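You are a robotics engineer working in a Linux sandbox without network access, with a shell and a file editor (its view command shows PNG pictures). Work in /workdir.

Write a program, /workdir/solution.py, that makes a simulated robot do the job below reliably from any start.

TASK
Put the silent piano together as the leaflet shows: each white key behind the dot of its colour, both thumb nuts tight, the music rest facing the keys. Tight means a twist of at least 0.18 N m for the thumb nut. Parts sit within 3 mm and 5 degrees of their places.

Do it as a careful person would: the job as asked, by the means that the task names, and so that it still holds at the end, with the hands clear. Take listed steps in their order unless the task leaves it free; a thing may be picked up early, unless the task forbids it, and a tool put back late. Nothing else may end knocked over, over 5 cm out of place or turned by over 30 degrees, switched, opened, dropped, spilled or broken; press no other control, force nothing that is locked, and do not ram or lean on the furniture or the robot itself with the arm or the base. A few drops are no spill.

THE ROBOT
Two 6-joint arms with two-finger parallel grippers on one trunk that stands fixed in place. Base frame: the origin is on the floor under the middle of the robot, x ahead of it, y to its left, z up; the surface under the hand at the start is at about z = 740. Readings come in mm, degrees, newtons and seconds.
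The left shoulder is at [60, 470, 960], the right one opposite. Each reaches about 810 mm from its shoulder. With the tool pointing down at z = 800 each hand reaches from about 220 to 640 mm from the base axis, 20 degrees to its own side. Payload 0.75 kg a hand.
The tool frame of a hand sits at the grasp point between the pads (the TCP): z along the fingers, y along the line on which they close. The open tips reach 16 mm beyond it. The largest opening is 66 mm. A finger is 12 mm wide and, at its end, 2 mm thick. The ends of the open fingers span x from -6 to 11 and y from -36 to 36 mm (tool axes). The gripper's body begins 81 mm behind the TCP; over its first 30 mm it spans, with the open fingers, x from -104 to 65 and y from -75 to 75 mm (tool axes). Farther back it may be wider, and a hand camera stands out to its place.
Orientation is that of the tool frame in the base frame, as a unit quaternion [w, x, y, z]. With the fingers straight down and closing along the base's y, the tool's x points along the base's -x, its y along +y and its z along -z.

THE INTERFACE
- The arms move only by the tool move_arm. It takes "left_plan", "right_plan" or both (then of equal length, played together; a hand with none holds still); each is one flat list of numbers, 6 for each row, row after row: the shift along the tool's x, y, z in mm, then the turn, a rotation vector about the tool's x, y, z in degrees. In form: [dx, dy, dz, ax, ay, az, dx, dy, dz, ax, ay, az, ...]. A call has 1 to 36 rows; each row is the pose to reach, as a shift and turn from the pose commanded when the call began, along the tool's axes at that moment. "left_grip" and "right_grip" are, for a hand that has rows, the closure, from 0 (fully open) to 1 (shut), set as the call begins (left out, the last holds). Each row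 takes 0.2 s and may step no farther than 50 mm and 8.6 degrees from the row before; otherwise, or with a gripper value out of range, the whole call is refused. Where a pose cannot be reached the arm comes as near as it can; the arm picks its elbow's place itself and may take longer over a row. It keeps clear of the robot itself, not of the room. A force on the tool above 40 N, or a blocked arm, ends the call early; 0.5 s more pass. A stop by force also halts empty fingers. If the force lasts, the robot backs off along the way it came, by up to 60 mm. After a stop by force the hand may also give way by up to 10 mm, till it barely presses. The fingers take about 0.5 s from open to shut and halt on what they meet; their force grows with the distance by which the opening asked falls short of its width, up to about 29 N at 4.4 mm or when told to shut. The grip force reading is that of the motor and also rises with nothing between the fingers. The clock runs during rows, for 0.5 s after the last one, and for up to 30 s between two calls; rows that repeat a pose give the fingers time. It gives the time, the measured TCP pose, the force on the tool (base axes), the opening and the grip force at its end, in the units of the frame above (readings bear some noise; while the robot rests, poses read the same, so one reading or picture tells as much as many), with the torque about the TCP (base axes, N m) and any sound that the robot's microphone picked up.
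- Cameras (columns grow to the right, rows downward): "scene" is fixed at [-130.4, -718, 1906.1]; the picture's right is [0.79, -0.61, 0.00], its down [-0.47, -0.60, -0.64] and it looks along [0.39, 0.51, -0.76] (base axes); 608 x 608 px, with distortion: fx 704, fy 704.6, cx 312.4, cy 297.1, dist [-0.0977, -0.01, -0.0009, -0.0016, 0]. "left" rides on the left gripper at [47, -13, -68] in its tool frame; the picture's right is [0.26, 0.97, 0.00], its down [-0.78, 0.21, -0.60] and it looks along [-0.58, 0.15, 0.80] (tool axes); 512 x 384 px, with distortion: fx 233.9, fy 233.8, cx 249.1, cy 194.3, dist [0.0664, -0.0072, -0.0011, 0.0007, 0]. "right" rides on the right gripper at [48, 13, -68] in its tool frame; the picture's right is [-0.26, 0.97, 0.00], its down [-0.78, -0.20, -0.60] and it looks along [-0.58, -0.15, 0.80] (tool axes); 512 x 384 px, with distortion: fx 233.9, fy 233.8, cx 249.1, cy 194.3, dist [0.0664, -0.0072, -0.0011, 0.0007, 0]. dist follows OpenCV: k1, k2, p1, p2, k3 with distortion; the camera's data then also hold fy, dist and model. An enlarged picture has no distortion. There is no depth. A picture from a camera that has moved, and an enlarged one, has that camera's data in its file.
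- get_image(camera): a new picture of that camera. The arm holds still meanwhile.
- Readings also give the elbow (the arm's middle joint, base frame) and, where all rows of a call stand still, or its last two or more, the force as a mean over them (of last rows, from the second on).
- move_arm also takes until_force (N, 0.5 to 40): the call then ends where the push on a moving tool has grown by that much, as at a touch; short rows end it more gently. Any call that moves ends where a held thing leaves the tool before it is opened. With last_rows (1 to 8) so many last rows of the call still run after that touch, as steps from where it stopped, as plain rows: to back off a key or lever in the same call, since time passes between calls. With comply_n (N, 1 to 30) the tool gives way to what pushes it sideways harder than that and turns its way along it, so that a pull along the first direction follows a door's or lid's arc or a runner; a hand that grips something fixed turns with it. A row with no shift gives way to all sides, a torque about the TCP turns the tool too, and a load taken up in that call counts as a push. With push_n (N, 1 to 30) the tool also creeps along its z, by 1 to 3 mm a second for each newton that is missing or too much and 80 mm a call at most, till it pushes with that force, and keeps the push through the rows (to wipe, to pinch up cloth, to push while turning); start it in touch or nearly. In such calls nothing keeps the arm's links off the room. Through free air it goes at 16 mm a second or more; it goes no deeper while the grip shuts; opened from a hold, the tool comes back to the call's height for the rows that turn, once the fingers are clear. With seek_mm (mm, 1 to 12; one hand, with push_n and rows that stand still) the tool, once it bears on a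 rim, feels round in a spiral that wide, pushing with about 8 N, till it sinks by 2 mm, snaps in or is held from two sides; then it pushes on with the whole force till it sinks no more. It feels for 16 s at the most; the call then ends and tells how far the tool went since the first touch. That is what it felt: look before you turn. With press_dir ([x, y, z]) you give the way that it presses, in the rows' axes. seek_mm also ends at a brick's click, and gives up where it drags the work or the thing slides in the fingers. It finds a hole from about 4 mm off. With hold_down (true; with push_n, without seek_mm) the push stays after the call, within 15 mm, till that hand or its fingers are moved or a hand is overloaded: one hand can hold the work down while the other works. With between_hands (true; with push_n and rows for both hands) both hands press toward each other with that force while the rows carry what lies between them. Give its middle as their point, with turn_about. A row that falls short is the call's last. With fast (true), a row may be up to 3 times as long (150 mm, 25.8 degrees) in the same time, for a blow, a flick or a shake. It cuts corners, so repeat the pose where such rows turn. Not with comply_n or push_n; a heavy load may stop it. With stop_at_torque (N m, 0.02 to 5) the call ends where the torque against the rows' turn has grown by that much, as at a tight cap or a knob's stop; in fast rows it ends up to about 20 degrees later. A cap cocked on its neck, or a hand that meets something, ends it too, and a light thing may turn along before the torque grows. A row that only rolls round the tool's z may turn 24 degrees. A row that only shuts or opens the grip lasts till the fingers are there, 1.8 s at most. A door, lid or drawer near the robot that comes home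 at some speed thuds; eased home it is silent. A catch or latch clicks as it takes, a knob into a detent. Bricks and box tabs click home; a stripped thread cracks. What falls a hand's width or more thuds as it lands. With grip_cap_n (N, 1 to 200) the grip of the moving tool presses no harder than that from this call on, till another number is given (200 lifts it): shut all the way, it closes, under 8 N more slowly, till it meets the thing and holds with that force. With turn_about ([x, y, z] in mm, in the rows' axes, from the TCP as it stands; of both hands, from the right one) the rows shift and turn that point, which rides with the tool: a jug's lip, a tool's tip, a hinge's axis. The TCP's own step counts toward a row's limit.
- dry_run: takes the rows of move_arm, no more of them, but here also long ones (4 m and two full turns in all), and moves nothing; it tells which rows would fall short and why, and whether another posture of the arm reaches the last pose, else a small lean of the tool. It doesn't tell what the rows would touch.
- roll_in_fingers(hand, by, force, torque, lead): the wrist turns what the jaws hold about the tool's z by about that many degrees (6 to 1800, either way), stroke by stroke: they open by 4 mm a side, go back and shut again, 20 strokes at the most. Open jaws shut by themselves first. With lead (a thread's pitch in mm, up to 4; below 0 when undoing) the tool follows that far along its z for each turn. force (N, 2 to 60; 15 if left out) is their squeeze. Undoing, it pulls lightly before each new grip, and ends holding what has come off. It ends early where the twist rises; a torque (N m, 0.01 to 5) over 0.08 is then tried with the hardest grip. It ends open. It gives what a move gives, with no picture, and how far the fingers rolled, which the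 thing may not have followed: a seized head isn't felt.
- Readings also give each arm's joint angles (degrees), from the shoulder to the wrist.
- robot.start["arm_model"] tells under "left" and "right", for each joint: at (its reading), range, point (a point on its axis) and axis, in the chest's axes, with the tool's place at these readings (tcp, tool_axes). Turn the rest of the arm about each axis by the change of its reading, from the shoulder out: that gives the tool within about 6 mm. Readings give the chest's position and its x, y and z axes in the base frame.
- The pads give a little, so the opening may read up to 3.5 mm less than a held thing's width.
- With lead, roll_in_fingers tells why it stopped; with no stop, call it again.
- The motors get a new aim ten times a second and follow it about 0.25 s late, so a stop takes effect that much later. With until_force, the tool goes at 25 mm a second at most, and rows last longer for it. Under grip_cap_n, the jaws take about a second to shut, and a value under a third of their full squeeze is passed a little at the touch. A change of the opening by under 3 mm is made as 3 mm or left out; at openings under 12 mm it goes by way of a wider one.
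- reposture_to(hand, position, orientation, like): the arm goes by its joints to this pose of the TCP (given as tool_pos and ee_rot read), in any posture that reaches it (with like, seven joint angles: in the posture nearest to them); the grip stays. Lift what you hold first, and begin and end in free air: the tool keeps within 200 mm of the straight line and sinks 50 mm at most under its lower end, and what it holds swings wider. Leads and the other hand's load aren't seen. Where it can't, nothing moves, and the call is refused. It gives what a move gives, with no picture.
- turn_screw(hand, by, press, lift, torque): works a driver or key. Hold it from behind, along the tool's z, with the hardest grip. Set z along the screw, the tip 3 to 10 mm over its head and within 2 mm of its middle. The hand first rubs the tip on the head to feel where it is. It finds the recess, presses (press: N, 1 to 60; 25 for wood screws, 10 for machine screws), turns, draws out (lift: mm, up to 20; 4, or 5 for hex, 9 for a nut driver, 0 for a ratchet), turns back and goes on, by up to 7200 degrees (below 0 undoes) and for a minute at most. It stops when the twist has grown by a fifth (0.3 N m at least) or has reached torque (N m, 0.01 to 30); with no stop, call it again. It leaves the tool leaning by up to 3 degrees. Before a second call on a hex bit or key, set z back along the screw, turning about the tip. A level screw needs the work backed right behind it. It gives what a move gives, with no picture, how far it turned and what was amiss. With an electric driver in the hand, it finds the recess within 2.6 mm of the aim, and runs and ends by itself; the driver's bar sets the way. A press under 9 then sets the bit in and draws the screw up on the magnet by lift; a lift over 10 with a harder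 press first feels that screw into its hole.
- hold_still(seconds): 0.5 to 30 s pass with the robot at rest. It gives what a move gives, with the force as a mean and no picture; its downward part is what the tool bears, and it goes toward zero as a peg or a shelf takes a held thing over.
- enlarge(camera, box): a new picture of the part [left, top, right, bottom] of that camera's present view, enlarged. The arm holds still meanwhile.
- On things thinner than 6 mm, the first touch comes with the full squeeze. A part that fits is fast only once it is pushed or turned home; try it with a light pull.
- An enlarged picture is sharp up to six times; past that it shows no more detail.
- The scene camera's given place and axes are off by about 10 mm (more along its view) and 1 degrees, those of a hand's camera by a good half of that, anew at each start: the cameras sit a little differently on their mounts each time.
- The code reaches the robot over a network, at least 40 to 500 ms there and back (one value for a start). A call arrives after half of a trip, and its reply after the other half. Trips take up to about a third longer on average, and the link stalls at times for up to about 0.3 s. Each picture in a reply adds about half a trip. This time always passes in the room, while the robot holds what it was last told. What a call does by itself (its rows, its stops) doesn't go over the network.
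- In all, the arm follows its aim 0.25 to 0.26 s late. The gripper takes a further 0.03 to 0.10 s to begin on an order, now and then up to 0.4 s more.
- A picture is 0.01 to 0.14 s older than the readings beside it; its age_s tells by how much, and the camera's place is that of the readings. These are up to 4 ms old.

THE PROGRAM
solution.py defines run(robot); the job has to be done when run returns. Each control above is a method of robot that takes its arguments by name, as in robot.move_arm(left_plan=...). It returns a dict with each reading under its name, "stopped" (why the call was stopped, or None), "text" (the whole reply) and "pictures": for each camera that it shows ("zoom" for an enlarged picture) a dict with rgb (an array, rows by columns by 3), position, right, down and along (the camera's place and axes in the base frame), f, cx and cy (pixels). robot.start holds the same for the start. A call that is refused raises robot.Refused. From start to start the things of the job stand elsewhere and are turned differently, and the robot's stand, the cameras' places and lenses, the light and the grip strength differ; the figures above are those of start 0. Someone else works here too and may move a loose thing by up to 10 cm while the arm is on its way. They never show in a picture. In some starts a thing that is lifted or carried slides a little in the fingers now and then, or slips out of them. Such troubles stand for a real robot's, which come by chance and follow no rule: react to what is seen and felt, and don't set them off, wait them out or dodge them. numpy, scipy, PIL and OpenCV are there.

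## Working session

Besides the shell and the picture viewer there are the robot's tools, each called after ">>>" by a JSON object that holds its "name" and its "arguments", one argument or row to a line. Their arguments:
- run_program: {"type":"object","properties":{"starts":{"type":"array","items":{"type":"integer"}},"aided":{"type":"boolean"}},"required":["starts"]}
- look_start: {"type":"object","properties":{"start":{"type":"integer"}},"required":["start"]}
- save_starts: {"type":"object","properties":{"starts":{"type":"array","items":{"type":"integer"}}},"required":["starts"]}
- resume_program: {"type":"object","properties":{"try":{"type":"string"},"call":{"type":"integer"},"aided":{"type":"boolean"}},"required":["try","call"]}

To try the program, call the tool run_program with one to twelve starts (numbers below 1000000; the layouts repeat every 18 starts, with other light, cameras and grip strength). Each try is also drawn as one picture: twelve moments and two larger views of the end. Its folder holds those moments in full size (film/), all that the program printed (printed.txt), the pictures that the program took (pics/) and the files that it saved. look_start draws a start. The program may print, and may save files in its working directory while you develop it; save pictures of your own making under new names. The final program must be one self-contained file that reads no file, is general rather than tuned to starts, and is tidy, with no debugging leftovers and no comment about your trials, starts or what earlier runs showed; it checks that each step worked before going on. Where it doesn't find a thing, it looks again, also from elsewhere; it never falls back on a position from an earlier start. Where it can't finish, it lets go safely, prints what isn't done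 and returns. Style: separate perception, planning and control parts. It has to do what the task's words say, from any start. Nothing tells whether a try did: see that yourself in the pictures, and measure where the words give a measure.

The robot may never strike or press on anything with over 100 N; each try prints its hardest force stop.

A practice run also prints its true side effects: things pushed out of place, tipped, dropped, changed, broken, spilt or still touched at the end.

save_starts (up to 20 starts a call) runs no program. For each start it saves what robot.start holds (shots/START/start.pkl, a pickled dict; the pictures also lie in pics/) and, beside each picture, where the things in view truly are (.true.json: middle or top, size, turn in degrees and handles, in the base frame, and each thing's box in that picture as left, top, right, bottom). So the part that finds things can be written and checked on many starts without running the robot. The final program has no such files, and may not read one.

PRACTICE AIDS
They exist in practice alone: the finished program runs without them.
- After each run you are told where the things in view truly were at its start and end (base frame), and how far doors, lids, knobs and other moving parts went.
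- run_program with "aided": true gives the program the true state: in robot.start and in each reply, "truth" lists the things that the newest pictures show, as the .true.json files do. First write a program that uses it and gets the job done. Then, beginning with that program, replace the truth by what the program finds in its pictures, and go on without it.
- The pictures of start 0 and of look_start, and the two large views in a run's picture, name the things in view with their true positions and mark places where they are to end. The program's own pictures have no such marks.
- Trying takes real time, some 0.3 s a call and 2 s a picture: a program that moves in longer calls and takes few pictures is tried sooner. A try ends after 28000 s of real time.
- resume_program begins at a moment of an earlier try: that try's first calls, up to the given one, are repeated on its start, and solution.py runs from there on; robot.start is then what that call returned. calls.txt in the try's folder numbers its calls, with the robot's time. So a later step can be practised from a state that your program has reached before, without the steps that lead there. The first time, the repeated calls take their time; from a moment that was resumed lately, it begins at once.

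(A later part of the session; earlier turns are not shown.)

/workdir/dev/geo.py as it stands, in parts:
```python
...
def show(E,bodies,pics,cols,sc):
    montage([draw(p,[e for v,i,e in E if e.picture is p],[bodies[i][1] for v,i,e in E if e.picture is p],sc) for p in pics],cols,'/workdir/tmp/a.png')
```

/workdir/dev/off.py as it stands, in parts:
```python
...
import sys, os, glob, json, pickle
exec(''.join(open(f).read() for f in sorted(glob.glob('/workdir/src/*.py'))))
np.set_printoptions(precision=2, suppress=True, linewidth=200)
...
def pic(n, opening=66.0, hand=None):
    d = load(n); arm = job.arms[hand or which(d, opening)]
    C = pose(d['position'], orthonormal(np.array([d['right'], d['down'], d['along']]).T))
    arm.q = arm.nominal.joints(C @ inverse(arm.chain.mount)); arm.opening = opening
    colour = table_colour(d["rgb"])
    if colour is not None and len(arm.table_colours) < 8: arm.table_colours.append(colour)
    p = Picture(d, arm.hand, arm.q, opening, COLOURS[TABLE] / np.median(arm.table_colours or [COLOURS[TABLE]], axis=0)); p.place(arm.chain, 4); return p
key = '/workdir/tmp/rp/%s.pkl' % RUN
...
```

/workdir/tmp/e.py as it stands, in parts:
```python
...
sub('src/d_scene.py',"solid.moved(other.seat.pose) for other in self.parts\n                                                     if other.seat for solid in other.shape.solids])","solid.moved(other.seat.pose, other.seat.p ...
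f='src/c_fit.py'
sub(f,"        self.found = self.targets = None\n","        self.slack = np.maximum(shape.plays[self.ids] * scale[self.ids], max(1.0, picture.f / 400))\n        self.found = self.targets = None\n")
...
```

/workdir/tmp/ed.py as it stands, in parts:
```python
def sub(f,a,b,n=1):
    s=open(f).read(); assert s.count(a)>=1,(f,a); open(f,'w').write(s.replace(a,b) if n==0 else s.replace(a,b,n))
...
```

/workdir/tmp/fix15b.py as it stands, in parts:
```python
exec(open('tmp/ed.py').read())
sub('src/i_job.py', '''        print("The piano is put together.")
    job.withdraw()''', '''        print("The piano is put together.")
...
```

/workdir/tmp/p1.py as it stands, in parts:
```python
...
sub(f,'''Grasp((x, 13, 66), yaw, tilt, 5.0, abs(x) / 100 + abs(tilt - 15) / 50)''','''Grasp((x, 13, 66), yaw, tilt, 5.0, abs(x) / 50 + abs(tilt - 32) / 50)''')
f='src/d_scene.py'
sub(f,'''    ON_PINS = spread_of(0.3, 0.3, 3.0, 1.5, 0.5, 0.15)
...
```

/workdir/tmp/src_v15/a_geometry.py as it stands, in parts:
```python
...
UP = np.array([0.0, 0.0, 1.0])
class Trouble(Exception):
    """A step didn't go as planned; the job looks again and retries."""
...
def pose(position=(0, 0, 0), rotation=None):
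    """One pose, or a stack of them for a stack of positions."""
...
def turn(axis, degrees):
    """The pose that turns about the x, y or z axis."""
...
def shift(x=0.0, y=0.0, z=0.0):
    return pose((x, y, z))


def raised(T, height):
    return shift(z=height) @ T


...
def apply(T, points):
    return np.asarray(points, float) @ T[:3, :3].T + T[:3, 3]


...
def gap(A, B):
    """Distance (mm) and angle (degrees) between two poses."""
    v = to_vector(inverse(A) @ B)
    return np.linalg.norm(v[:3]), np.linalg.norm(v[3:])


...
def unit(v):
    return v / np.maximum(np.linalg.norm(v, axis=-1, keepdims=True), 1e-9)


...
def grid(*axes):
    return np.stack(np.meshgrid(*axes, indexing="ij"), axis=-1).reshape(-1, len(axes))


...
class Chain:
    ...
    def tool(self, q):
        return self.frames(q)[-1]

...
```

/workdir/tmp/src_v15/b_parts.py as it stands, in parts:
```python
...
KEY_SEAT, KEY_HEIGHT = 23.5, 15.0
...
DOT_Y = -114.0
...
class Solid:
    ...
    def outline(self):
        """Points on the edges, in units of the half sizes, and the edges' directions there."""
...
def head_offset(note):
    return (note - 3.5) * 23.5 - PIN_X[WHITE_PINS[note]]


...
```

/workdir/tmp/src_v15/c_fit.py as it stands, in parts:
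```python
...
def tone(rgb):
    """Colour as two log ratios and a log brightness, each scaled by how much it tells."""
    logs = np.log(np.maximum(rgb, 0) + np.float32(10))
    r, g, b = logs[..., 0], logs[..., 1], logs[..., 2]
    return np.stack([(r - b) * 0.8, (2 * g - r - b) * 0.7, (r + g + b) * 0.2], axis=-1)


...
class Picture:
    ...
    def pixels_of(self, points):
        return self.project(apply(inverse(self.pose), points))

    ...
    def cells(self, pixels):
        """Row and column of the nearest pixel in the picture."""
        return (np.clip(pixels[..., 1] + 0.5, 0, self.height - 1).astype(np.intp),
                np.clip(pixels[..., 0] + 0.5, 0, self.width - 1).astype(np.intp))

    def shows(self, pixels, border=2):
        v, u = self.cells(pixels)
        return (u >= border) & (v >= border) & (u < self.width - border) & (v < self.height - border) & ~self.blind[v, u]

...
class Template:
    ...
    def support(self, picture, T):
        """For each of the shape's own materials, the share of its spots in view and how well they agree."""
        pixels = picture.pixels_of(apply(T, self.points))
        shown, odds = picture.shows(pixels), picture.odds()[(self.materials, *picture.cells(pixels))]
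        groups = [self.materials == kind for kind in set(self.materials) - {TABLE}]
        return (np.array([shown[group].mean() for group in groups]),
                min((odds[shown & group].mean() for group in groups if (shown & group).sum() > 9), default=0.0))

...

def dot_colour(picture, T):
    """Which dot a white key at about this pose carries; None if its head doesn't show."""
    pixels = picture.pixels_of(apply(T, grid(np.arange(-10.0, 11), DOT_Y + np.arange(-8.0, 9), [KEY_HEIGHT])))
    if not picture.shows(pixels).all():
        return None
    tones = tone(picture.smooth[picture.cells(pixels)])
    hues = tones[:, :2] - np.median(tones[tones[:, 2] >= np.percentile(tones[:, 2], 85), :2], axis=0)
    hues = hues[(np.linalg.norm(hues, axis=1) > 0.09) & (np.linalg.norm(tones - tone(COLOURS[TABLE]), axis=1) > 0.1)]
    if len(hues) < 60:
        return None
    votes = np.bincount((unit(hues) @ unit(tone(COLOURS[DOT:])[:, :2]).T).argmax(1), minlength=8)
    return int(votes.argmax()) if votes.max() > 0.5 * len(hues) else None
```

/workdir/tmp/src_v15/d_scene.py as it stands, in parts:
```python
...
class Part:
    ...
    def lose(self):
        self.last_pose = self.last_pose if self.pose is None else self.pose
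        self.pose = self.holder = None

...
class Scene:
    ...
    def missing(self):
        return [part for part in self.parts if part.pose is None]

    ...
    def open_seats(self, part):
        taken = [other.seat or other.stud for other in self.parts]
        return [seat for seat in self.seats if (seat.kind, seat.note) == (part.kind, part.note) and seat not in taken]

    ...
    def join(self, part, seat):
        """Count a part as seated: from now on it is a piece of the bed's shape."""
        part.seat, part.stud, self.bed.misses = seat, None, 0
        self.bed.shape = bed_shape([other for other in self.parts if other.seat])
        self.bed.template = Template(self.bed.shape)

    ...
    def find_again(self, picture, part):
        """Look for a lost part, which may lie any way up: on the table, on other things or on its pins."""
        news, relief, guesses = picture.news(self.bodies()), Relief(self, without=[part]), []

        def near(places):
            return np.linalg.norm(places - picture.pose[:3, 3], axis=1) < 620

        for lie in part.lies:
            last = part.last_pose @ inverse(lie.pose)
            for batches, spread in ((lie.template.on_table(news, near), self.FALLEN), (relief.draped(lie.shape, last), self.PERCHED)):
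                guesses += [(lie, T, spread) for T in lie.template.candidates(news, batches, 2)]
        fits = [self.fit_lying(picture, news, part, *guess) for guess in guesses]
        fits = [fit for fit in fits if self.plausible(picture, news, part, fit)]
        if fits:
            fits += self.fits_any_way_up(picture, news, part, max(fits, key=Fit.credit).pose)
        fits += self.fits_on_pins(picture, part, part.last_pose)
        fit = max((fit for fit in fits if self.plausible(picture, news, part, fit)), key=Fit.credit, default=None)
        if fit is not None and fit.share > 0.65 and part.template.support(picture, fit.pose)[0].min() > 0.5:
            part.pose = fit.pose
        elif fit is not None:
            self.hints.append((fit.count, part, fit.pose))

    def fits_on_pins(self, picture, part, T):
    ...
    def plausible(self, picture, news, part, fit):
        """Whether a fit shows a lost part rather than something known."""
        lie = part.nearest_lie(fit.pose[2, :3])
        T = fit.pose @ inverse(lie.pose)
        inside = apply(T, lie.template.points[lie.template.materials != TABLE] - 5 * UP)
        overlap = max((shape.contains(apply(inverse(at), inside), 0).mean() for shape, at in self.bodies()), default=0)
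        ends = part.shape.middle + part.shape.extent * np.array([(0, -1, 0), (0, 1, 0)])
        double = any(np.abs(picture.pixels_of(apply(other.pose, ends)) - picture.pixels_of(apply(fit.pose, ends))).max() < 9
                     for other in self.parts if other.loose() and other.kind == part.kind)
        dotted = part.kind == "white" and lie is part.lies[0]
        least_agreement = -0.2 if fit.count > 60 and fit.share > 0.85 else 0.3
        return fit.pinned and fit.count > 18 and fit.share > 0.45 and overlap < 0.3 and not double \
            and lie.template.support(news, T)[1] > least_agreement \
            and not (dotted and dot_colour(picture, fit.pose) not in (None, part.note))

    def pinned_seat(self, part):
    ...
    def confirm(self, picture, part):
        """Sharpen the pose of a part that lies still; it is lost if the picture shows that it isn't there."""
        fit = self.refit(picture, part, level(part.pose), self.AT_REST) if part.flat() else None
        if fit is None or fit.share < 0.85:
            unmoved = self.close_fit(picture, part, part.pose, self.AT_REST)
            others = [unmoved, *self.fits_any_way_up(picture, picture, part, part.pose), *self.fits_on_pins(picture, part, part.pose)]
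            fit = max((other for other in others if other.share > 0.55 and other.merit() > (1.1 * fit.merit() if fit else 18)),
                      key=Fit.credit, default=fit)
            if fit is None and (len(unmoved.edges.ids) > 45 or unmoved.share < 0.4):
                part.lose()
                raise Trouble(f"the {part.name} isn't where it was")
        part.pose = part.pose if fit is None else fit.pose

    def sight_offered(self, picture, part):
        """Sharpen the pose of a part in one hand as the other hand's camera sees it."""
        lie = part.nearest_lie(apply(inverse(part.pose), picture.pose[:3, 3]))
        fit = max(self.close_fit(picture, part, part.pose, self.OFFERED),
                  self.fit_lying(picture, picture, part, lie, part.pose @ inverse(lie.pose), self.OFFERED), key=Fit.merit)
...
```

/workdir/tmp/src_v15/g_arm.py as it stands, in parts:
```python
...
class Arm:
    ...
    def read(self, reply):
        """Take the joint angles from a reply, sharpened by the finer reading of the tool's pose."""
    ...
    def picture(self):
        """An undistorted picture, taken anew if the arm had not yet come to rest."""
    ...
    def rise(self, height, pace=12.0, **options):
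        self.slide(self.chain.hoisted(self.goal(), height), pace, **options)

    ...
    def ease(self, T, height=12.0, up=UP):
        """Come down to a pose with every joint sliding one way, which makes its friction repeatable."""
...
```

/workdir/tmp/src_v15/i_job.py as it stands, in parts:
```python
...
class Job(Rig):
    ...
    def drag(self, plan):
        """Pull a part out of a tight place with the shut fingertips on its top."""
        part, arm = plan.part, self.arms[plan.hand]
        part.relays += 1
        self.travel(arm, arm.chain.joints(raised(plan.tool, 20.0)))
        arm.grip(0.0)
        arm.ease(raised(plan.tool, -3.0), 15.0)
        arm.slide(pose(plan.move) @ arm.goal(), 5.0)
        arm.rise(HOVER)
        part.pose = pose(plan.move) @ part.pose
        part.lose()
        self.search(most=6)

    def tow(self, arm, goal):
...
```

View /workdir/tmp/v.png

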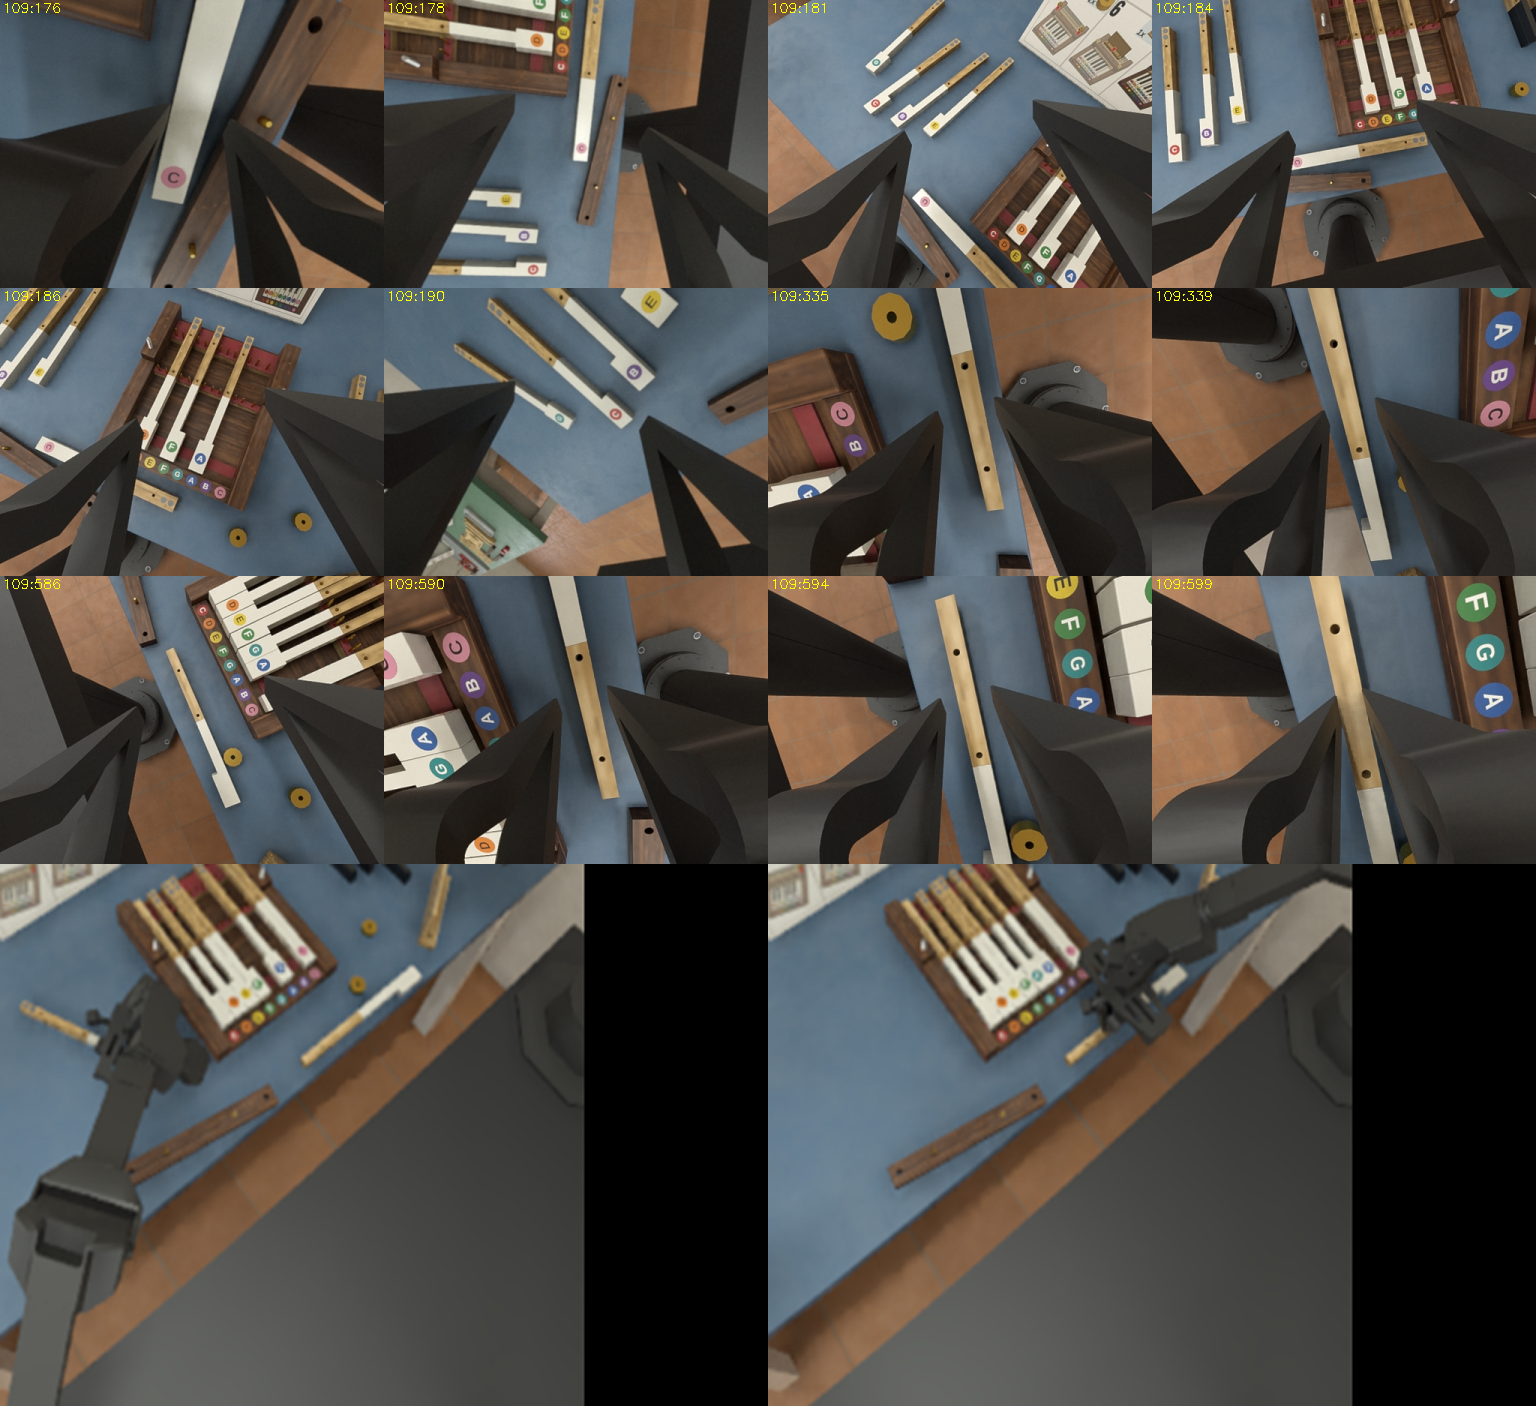

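```bash
cd /workdir; sed -n '/^class Arm/,/def rub/p' solution.py; sed -n '/^def route/,/^def [a-z]/p' solution.py; awk '$2>1028 && $2<1075 {printf "%s:%s:%s ", $1,$2,substr($4,1,4)}' runs/029_start109/calls.txt
```

```text
class Arm:
    """One arm, steered joint by joint so that its sag and friction are made up for."""

    WIDEST, BLOCKED = 66.0, 4.5
    WHOLE_PICTURE = [0.0, 0.0, 512.0, 384.0]
    LEAST_STEP = np.array([0.05, 0.06, 0.08, 0.15, 0.15, 0.15])
    RUN_UP = np.array([0.6, 0.0, 0.0, 0.8, 0.0, 1.0])

    def __init__(self, robot, hand):
        self.robot, self.hand = robot, hand
        start = robot.start
        shoulder = np.array(start["chest position"]) + start["arm_model"][hand]["point"][1]
        self.side = np.sign(shoulder[1])
        self.signs = np.array([-self.side, 1, 1, -self.side, 1, -self.side])
        self.nominal = Chain(shoulder)
        self.read(start)
        lens = start["pictures"][hand]
        camera = pose(lens["position"], orthonormal(np.array([lens["right"], lens["down"], lens["along"]]).T))
        self.chain = Chain(shoulder, inverse(self.nominal.tool(self.q)) @ camera)
        self.aim, self.wanted, self.since, self.direction = None, self.q, self.q, np.zeros(6)
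        self.learned, self.give, self.table_colours = np.zeros((2, 6)), np.zeros(6), []

    def read(self, reply):
        """Take the joint angles from a reply, sharpened by the finer reading of the tool's pose."""
        w, x, y, z = reply[f"{self.hand}_ee_rot"]
        tool = pose(reply[f"{self.hand}_tool_pos"], Rotation.from_quat([x, y, z, w]).as_matrix())
        q = self.signs * np.delete(reply[f"{self.hand}_joint angles"], 2)
        weights = 1 / np.array([0.12, 0.12, 0.12, 0.06, 0.06, 0.06])
        slopes = np.vstack([self.nominal.jacobian(q, tool) * weights[:, None], np.eye(6) / 0.035])
        misses = np.r_[to_vector(inverse(self.nominal.tool(q)) @ tool) * weights, np.zeros(6)]
        self.q = q + np.linalg.lstsq(slopes, misses, rcond=None)[0]
        self.opening = float(reply[f"{self.hand}_grip_width"])
        self.moment = np.array(reply[f"{self.hand}_moment"], float)

    def order(self, control, **arguments):
        """Give the robot an order that moves this arm, and read its reply."""
        try:
            reply = control(**arguments)
        except self.robot.Refused as refusal:
            self.aim = None
            raise Trouble(f"the {self.hand} arm refused a move ({refusal})") from refusal
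        self.read(reply)
        return reply

    def tool(self):
        return self.chain.tool(self.q)

    def picture(self):
        """An undistorted picture, taken anew if the arm had not yet come to rest."""
        data = self.robot.enlarge(camera=self.hand, box=self.WHOLE_PICTURE)["pictures"]["zoom"]
        if np.linalg.norm(apply(self.nominal.tool(self.q), self.chain.mount[:3, 3]) - data["position"]) > 3:
            self.read(self.robot.hold_still(seconds=0.5))
            data = self.robot.enlarge(camera=self.hand, box=self.WHOLE_PICTURE)["pictures"]["zoom"]
        colour = table_colour(data["rgb"])
        if colour is not None and len(self.table_colours) < 8:
            self.table_colours.append(colour)
        gain = COLOURS[TABLE] / np.median(self.table_colours or [COLOURS[TABLE]], axis=0)
        picture = Picture(data, self.hand, self.q, self.opening, gain)
        picture.place(self.chain, 4)
        return picture

    def anchor(self):
        """Command the pose that the arm stands in, so that later rows count from a known pose."""
        aim = self.nominal.tool(self.q - self.lag(self.q, np.zeros(6)))
        x, y, z, w = Rotation.from_matrix(aim[:3, :3]).as_quat()
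        self.order(self.robot.reposture_to, hand=self.hand, position=aim[:3, 3].tolist(), orientation=[w, x, y, z],
                   like=np.insert(self.signs * self.q, 2, 0).tolist())
        self.aim, self.wanted, self.since, self.direction = aim, self.q, self.q, np.zeros(6)

    def lag(self, q, direction):
        """How far each joint stands beyond its command after moving that way (0: at rest)."""
        torque = self.nominal.gravity(q)
        sag = 0.2 * np.array([0, 1, 0, 0, 0, 0]) + torque * (0, 0.125, 0.17, 1.3, 1.3, 0)
        friction = np.array([0.12, 0.15, 0.35, 0.15, 0.22, 0.25]) + np.abs(torque) * (0, 0.085, 0, 0, 0, 0)
        learned = ((1 + direction) * self.learned[0] + (1 - direction) * self.learned[1]) / 2
        return sag - direction * friction + learned - self.give

    def play(self, aims, **options):
        """Send commanded poses as rows, in as many calls as they need."""
        rows, most_turn = [], 25.0 if options.get("fast") else 8.3
        for aim in aims:
            last = rows[-1] if rows else self.aim
            distance, angle = gap(last, aim)
            count = int(max(distance / 48, angle / most_turn)) + 1
            rows += [between(last, aim, k / count) for k in range(1, count + 1)]
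        while rows:
            count = 1
            while count < min(len(rows), 36) and gap(self.aim, rows[count])[1] < 178 - most_turn:
                count += 1
            plan = [float(value) for row in rows[:count] for value in to_vector(inverse(self.aim) @ row)]
            reply = self.order(self.robot.move_arm, **{f"{self.hand}_plan": plan}, **options)
            self.aim, rows = rows[count - 1], rows[count:]
            if reply["stopped"]:
                self.aim = None
                raise Stopped(f"the {self.hand} arm was {reply['stopped']}")
            if "out of reach" in reply["text"]:
                self.aim = None
                if rows:
                    raise Trouble(f"the {self.hand} arm fell short")

    def in_reach(self, postures):
        if np.isnan(postures).any():
            raise Trouble(f"the {self.hand} arm can't reach that far")
        return postures

    def aims(self, postures):
        """What to command so that the joints pass through these postures."""
        aims = []
        for q in postures:
            moved = np.abs(q - self.since) > self.LEAST_STEP
            self.direction = np.where(moved, np.sign(q - self.since), self.direction)
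            self.since, self.wanted = np.where(moved, q, self.since), q
            aims.append(self.nominal.tool(q - self.lag(q, self.direction)))
        return aims

    def paced(self, way, pace):
        """Postures along a way at up to `pace` mm a row, closer together toward its end."""
        tools = [self.nominal.tool(q) for q in self.in_reach(way)]
        lengths = [max(distance, 4.5 * angle * pace / 30, 1e-6) for distance, angle in map(gap, tools, tools[1:])]
        marks = np.r_[0, np.cumsum(lengths)]
        stations, stride = [marks[-1]], min(pace, 2.0)
        while stations[0] > 1.3 * stride:
            stations.insert(0, stations[0] - stride)
            stride = min(pace, 2.2 * stride)
        return np.stack([np.interp(stations, marks, angles) for angles in way.T], axis=1)

    def follow(self, way, pace=30.0, **options):
        if self.aim is None:
            self.anchor()
        self.play(self.aims(self.paced(np.vstack([self.wanted, way]), pace)), **options)

    def goal(self):
        """The pose that the tool was last sent to."""
        return self.chain.tool(self.q if self.aim is None else self.wanted)

    def slide(self, T, pace=12.0, **options):
        """Move the tool straight to a pose."""
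        self.follow(straight(self.chain, self.goal(), T), pace, **options)

    def rise(self, height, pace=12.0, **options):
        self.slide(self.chain.hoisted(self.goal(), height), pace, **options)

    def sweep(self, tools, **options):
        """Move the tool through poses, one a row."""
        if self.aim is None:
            self.anchor()
        self.play(self.aims(self.in_reach(self.chain.joints(np.stack(tools)))), **options)

    def ease(self, T, height=12.0, up=UP):
        """Come down to a pose with every joint sliding one way, which makes its friction repeatable."""
        if self.aim is None:
            self.anchor()
        top, goal, below = (self.chain.joints(pose(z * up) @ T) for z in (height, 0, -height))
        onward = np.where(below >= goal, 1, -1)
        start = top - onward * np.maximum(self.RUN_UP - onward * (goal - top), 0) * (self.RUN_UP > 0)
        postures = np.vstack([self.paced(np.stack([self.wanted, start]), 12.0), self.paced(np.stack([start, goal]), 3.5)])
        self.play(self.aims(postures))
        if (self.tool() - T)[:3, 3] @ up < self.BLOCKED:
            miss = np.clip(self.q - goal, -0.6, 0.6) * np.array([self.direction > 0, self.direction < 0])
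            self.learned = np.clip(self.learned + 0.3 * miss, -0.9, 0.9)

    def haul(self, T):
        """Move toward a pose against a heavy load. What the joints give under it is added to the commands that follow."""
        self.slide(T, 8.0)
        self.give = self.give + (self.wanted - self.q) * (1, 1, 1, 1, 1, 0)
        self.wanted = self.since = self.q

    def relax(self):
        """Stop pulling at a load, and stay where the tool has got to."""
        self.give = np.zeros(6)
        self.anchor()

    def rub(self, centre, radius=2.0):
def route(chain, relief, start, goal, opening, load=None, margin=None):
    """A free way from one posture to another: up, across as low as will do, and down.

    `load` is the held part, which has to stay over the table, if it can by a `margin`. Returns the joint angles, or None.
    """
    points = np.concatenate(hand_points(round(opening)))
    if load is not None:
        points = np.concatenate([points, apply(load.in_hand, underside(load.shape))])
    ends = [chain.tool(start), chain.tool(goal)]

    def across(a, b):
        for way in swings(chain, a, b):
            way = bent_inland(chain, relief.table, way, load, margin) if margin and chain.slack(way).min() > -2 else way
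            if chain.slack(way).min() > -2 and np.abs(np.diff(way, axis=0)).max() < 30:
                tools = np.stack([chain.tool(q) for q in way])
                if relief.room(tools, points).min() > 12 and (load is None or over_table(tools)):
                    return way

    def over_table(tools):
        inland = relief.table.from_edge((tools @ load.in_hand @ np.r_[load.shape.middle, 1])[:, :3])
        return inland.min() >= min(inland[0], inland[-1], 50) - 8

    lifts = [max(0.0, 18 - relief.room(T, points)) for T in ends]
    levels = [T[2, 3] + min(lift, 90.0) for T, lift in zip(ends, lifts)]
    for extra in (0, 15, 35, 60, 90, 130):
        tops = [chain.hoisted(T, max(level, min(levels) + extra) - T[2, 3]) for T, level in zip(ends, levels)]
        up = np.clip(straight(chain, ends[0], tops[0]), chain.LOW - 1, chain.HIGH + 1)
        a, b, down = up[-1], chain.joints(tops[1]), straight(chain, tops[1], ends[1])
        if min(chain.slack(np.vstack([up, down, b]))) < -2:
            break
        stops = [[]] if extra < 60 or margin else [[]] + [[q] for q in detours(chain, a, b)]
        for stop in stops:
            legs = [across(*leg) for leg in zip([a] + stop, stop + [b])]
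            if all(leg is not None for leg in legs):
                return np.vstack([up, *legs, down])
    return None


def detours(chain, start, goal):
455:1028.8:move 456:1029.7:repo 457:1031.2:move 458:1037.4:move 459:1039.0:move 460:1039.9:move 461:1042.0:move 462:1042.9:repo 463:1044.4:move 464:1050.6:move 465:1052.3:move 466:1053.1:move 467:1055.3:move 468:1056.2:repo 469:1057.7:move 470:1063.9:move 471:1065.6:move 472:1066.5:move 473:1068.9:move 474:1069.8:repo 475:1071.2:move 
```

```bash
cd /workdir && cat > tmp/t109.py <<'EOF'
RUN='029_start109'
exec(open('dev/off.py').read())
W=sc.white_keys
for k in (3,5,1):
    p=W[k]; s=sc.open_seats(p)[0]; p.pose=sc.bed.pose@s.pose; sc.join(p,s)
true={k:W[k].pose.copy() for k in (0,6)}
print({k:T[:3,3] for k,T in true.items()})
def say(p): return None if p.pose is None else (p.name, np.round(p.pose[:2,3]).tolist(), 'up' if p.pose[2,2]>.7 else 'DOWN' if p.pose[2,2]<-.7 else 'side')
for n,o,h in ((181,66,'left'),(184,66,'left'),(190,66,'left')):
    p=pic(n,o,h)
    for k in (0,6): W[k].pose=true[k]; W[k].lose()
    sc.find_again(p,W[0]); sc.find_again(p,W[6]); print(n,say(W[0]),say(W[6]))
if hasattr(sc,'dot_on_bottom') or 'dot_on_bottom' in globals():
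    flip=shift(z=KEY_HEIGHT)@turn('y',180)
    for n,o,h,k,wrong in ((194,30,'left',6,0),(197,30,'left',6,0),(225,30,'left',0,6),(234,30,'left',0,6),(240,30,'left',0,6)):
        p=pic(n,o,h); W[k].pose=None; W[wrong].pose=true[k]@flip
        try: sc.confirm(p,W[wrong]); print(n,'kept',say(W[wrong]))
        except Trouble as t: print(n,t)
    # keys that truly lie upside down must still be found
    for k in (0,6): W[k].pose=None
    for n,o,h,k,at in ((586,66,'right',0,(300,-230)),):
        p=pic(n,o,h); W[k].last_pose=pose((*at,740)); sc.find_again(p,W[k]); print(n,say(W[k]))
        T=W[k].pose
        for m in (590,594,339,335):
            if T is None: break
            W[k].pose=T; p=pic(m,30,'right')
            try: sc.confirm(p,W[k]); print(m,'kept',say(W[k]))
            except Trouble as t: print(m,t)
EOF
(timeout 280 python3 tmp/t109.py > tmp/t109_before.txt 2>&1 &) ; sleep 3
cat > tmp/fix16.py <<'EOF'
exec(open('tmp/ed.py').read())
sub('src/c_fit.py', '''    return int(votes.argmax()) if votes.max() > 0.5 * len(hues) else None
''', '''    return int(votes.argmax()) if votes.max() > 0.5 * len(hues) else None


def dot_on_bottom(picture, part, T):
    """Whether a white key that seems to lie upside down at T shows a dot: then it is an upright key of mirrored outline."""
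    if part.kind != "white" or T[2, 2] > -0.7:
        return False
    return dot_colour(picture, T @ shift(head_offset(part.note), 0, KEY_HEIGHT) @ turn("y", 180)) is not None
''')
sub('src/d_scene.py', '''            and not (dotted and dot_colour(picture, fit.pose) not in (None, part.note))
''', '''            and not (dotted and dot_colour(picture, fit.pose) not in (None, part.note)) and not dot_on_bottom(picture, part, fit.pose)
''')
sub('src/d_scene.py', '''            fit = max((other for other in others if other.share''', '''            others = [other for other in others if not dot_on_bottom(picture, part, other.pose)]
            fit = max((other for other in others if other.share''')
sub('src/d_scene.py', '''            if fit is None and (len(unmoved.edges.ids) > 45 or unmoved.share < 0.4):''',
 '''            if fit is None and (len(unmoved.edges.ids) > 45 or unmoved.share < 0.4 or unmoved not in others):''')
sub('src/i_job.py', '''        arm.ease(raised(plan.tool, -3.0), 15.0)
''', '''        try:
            arm.ease(raised(plan.tool, -3.0), 15.0)
        except Stopped:
            if gap(arm.tool(), plan.tool)[0] > 8:
                raise
            arm.rise(-1.0)
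''')
EOF
python3 tmp/fix16.py; python3 tmp/mz.py 307 029_start119:225-400; python3 - <<'EOF'
import cv2
a=cv2.imread('/workdir/tmp/v.png'); print(a.shape)
EOF
timeout 280 python3 tmp/t109.py 2>&1 | tail -20; echo BEFORE; cat tmp/t109_before.txt
```

```text
(2300, 1535, 3)
<string>:693: RuntimeWarning: invalid value encountered in cast
<string>:694: RuntimeWarning: invalid value encountered in cast
{0: array([529.1 , 236.71, 740.  ]), 6: array([545.99, 169.55, 740.  ])}
Traceback (most recent call last):
  File "/workdir/tmp/t109.py", line 12, in <module>
    sc.find_again(p,W[0]); sc.find_again(p,W[6]); print(n,say(W[0]),say(W[6]))
    ~~~~~~~~~~~~~^^^^^^^^
  File "<string>", line 1337, in find_again
  File "<string>", line 827, in candidates
  File "<string>", line 813, in on_table
IndexError: index -9223372036854775808 is out of bounds for axis 1 with size 384
BEFORE
<string>:693: RuntimeWarning: invalid value encountered in cast
<string>:694: RuntimeWarning: invalid value encountered in cast
{0: array([529.1 , 236.71, 740.  ]), 6: array([545.99, 169.55, 740.  ])}
Traceback (most recent call last):
  File "/workdir/tmp/t109.py", line 12, in <module>
    sc.find_again(p,W[0]); sc.find_again(p,W[6]); print(n,say(W[0]),say(W[6]))
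    ~~~~~~~~~~~~~^^^^^^^^
  File "<string>", line 1330, in find_again
  File "<string>", line 827, in candidates
  File "<string>", line 813, in on_table
IndexError: index -9223372036854775808 is out of bounds for axis 1 with size 384
```

View /workdir/tmp/v.png

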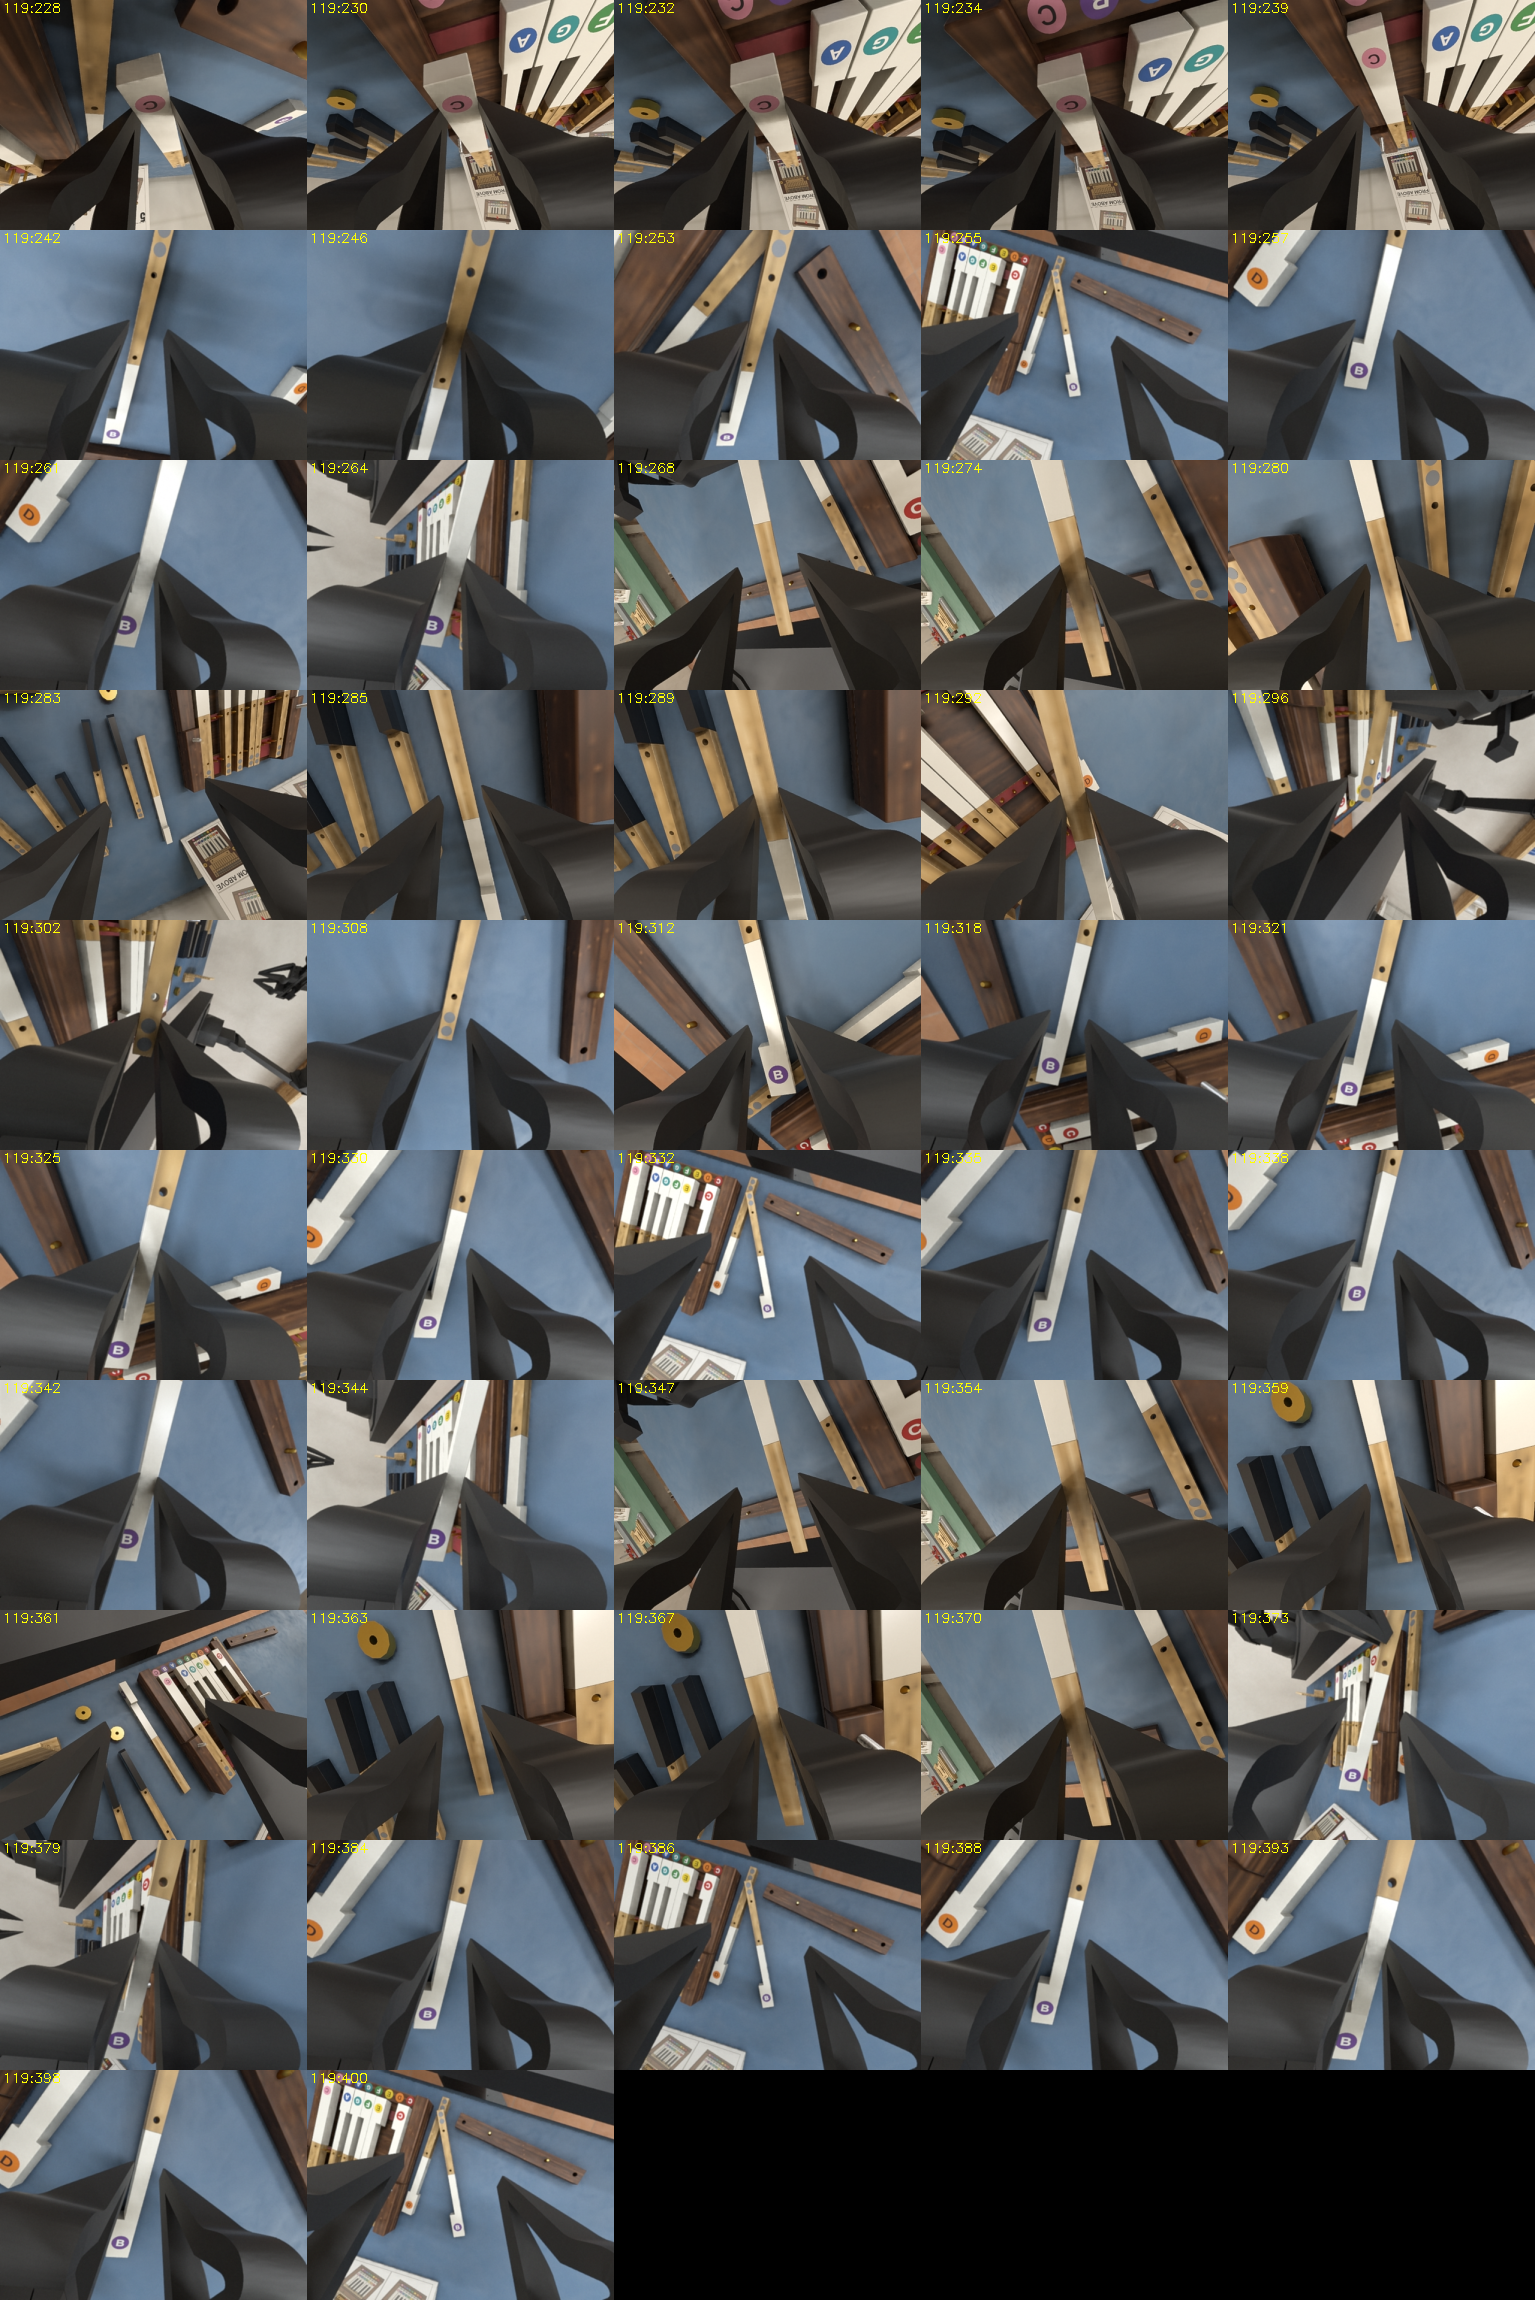

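```bash
cd /workdir && sed -i "s/((181,66,'left'),(184,66,'left'),(190,66,'left'))/((178,66,None),(181,66,None),(184,66,None),(186,66,None),(190,66,None))/" tmp/t109.py && sed "s#/workdir/src/#/workdir/tmp/src_v15/#" dev/off.py > tmp/off15.py && sed "s#dev/off.py#tmp/off15.py#" tmp/t109.py > tmp/t109_old.py && (timeout 200 python3 tmp/t109_old.py > tmp/t109_before.txt 2>&1 &) ; timeout 200 python3 tmp/t109.py 2>&1 | tail -20; echo BEFORE; cat tmp/t109_before.txt
```

```text
{0: array([529.1 , 236.71, 740.  ]), 6: array([545.99, 169.55, 740.  ])}
178 None ('purple key', [341.0, -71.0], 'side')
181 ('red key', [529.0, 237.0], 'up') ('purple key', [545.0, 170.0], 'up')
184 ('red key', [529.0, 237.0], 'up') ('purple key', [546.0, 170.0], 'up')
186 ('red key', [546.0, 170.0], 'DOWN') None
190 ('red key', [528.0, 236.0], 'up') None
194 kept ('red key', [545.0, 170.0], 'DOWN')
197 kept ('red key', [545.0, 171.0], 'up')
225 the purple key isn't where it was
234 kept ('purple key', [529.0, 230.0], 'side')
240 kept ('purple key', [530.0, 244.0], 'side')
586 ('red key', [323.0, -215.0], 'DOWN')
590 kept ('red key', [323.0, -215.0], 'DOWN')
594 kept ('red key', [323.0, -215.0], 'DOWN')
339 the red key isn't where it was
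335 the red key isn't where it was
BEFORE
{0: array([529.1 , 236.71, 740.  ]), 6: array([545.99, 169.55, 740.  ])}
178 None None
181 ('red key', [529.0, 237.0], 'up') ('purple key', [545.0, 170.0], 'up')
184 ('red key', [529.0, 237.0], 'up') ('purple key', [546.0, 170.0], 'up')
186 ('red key', [546.0, 170.0], 'DOWN') None
190 ('red key', [528.0, 236.0], 'up') None
```

```bash
cd /workdir && cp tmp/src_v15/c_fit.py tmp/src_v15/d_scene.py src/ && cat > tmp/fix16b.py <<'EOF'
exec(open('tmp/ed.py').read())
sub('src/c_fit.py', '''def dot_colour(picture, T):
    """Which dot a white key at about this pose carries; None if its head doesn't show."""
    pixels = picture.pixels_of(apply(T, grid(np.arange(-10.0, 11), DOT_Y + np.arange(-8.0, 9), [KEY_HEIGHT])))
    if not picture.shows(pixels).all():
        return None
    tones = tone(picture.smooth[picture.cells(pixels)])
''', '''def head_pixels(picture, T):
    """The pixels that show the place of the dot on a white key at this pose, and what share of that place they are."""
    pixels = picture.pixels_of(apply(T, grid(np.arange(-10.0, 11), DOT_Y + np.arange(-8.0, 9), [KEY_HEIGHT])))
    shown = picture.shows(pixels)
    return pixels[shown], shown.mean()


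def dot_colour(picture, T, least_shown=1.0):
    """Which dot a white key at about this pose carries; None if its head doesn't show."""
    pixels, shown = head_pixels(picture, T)
    if shown < least_shown:
        return None
    tones = tone(picture.smooth[picture.cells(pixels)])
''')
sub('src/c_fit.py', '''    return int(votes.argmax()) if votes.max() > 0.5 * len(hues) else None
''', '''    return int(votes.argmax()) if votes.max() > 0.5 * len(hues) else None


def righted(key, T):
    """The pose of an upright white key that has its head where that of a key at T is."""
    along, across = T[:3, 1], unit(np.cross(T[:3, 1], UP))
    head = apply(T, (head_offset(key.note), DOT_Y, KEY_HEIGHT / 2))
    return pose(head, np.c_[across, along, np.cross(across, along)]) @ shift(0, -DOT_Y, -KEY_HEIGHT / 2)


def belied_by_dot(picture, part, T):
    """Whether a white key that seems to lie overturned at T shows a dot on top: then it is an upright key of like outline."""
    if part.kind != "white" or T[2, 2] > 0.7:
        return False
    note = dot_colour(picture, righted(part, T), 0.4)
    return note is not None and (note != part.note or T[2, 2] < -0.7)
''')
sub('src/d_scene.py', '''        if fit is not None and fit.share > 0.65 and part.template.support(picture, fit.pose)[0].min() > 0.5:
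            part.pose = fit.pose
        elif fit is not None:
            self.hints.append((fit.count, part, fit.pose))
''', '''        if fit is None or belied_by_dot(picture, part, fit.pose):
            return
        if fit.share > 0.65 and part.template.support(picture, fit.pose)[0].min() > 0.5 and self.told_apart(picture, part, fit.pose):
            part.pose = fit.pose
        else:
            self.hints.append((fit.count, part, fit.pose))

    def told_apart(self, picture, part, T):
        """Whether a part seen at T can't be another one: of several missing white keys, only the head tells which it is."""
        several = part.kind == "white" and sum(other.kind == "white" for other in self.missing()) > 1
        return not several or head_pixels(picture, righted(part, T))[1] == 1
''')
sub('src/d_scene.py', '''        part.pose = part.pose if fit is None else fit.pose

    def sight_offered''', '''        part.pose = part.pose if fit is None else fit.pose
        if belied_by_dot(picture, part, part.pose):
            part.lose()
            raise Trouble(f"what looked like the {part.name} shows another dot")

    def sight_offered''')
EOF
python3 tmp/fix16b.py; grep -n "def unit" -A3 src/a_geometry.py; grep -n "def shows" -A8 src/c_fit.py; sed -i "s/if hasattr(sc,'dot_on_bottom') or 'dot_on_bottom' in globals():/if True:/; s/for m in (590,594,339,335):/for m in (590,594):/" tmp/t109.py
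cat > tmp/t119.py <<'EOF'
RUN='029_start119'
exec(open('dev/off.py').read())
W=sc.white_keys
for k in (0,2,3,4,5,7):
    p=W[k]; s=sc.open_seats(p)[0]; p.pose=sc.bed.pose@s.pose; sc.join(p,s)
def say(p): return None if p.pose is None else (p.name, np.round(p.pose[:2,3]).tolist(), 'up' if p.pose[2,2]>.7 else 'DOWN' if p.pose[2,2]<-.7 else 'side')
for n in (283,361,255):
    p=pic(n,66); W[6].lose(); W[1].lose(); sc.find_again(p,W[6]); print(n,say(W[6]),flush=True)
    if W[6].pose is not None:
        for m in {283:(285,),361:(363,),255:(257,)}[n]:
            try: sc.confirm(pic(m,30,'left' if n==255 else 'right'),W[6]); print(m,'kept',say(W[6]),flush=True)
            except Trouble as t: print(m,t)
EOF
(timeout 200 python3 tmp/t119.py > tmp/t119.txt 2>&1 &) ; timeout 200 python3 tmp/t109.py 2>&1 | tail -20; echo 119; cat tmp/t119.txt
```

```text
106:def unit(v):
107-    return v / np.maximum(np.linalg.norm(v, axis=-1, keepdims=True), 1e-9)
108-
109-
101:    def shows(self, pixels, border=2):
102-        v, u = self.cells(pixels)
103-        return (u >= border) & (v >= border) & (u < self.width - border) & (v < self.height - border) & ~self.blind[v, u]
104-
105-    def sample(self, pixels):
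106-        pixels = pixels.astype(np.float32)
107-        return cv2.remap(self.smooth, pixels[..., 0], pixels[..., 1], cv2.INTER_LINEAR, borderMode=cv2.BORDER_REPLICATE)
108-
109-
{0: array([529.1 , 236.71, 740.  ]), 6: array([545.99, 169.55, 740.  ])}
178 None None
181 ('red key', [529.0, 237.0], 'up') ('purple key', [545.0, 170.0], 'up')
184 ('red key', [529.0, 237.0], 'up') ('purple key', [546.0, 170.0], 'up')
186 None None
190 ('red key', [528.0, 236.0], 'up') None
194 what looked like the red key shows another dot
197 what looked like the red key shows another dot
225 what looked like the purple key shows another dot
234 what looked like the purple key shows another dot
240 what looked like the purple key shows another dot
586 ('red key', [323.0, -215.0], 'DOWN')
590 kept ('red key', [323.0, -215.0], 'DOWN')
594 kept ('red key', [323.0, -215.0], 'DOWN')
119
283 ('purple key', [486.0, -260.0], 'side')
285 kept ('purple key', [487.0, -260.0], 'side')
361 ('purple key', [356.0, -218.0], 'side')
363 kept ('purple key', [356.0, -218.0], 'side')
255 None
```

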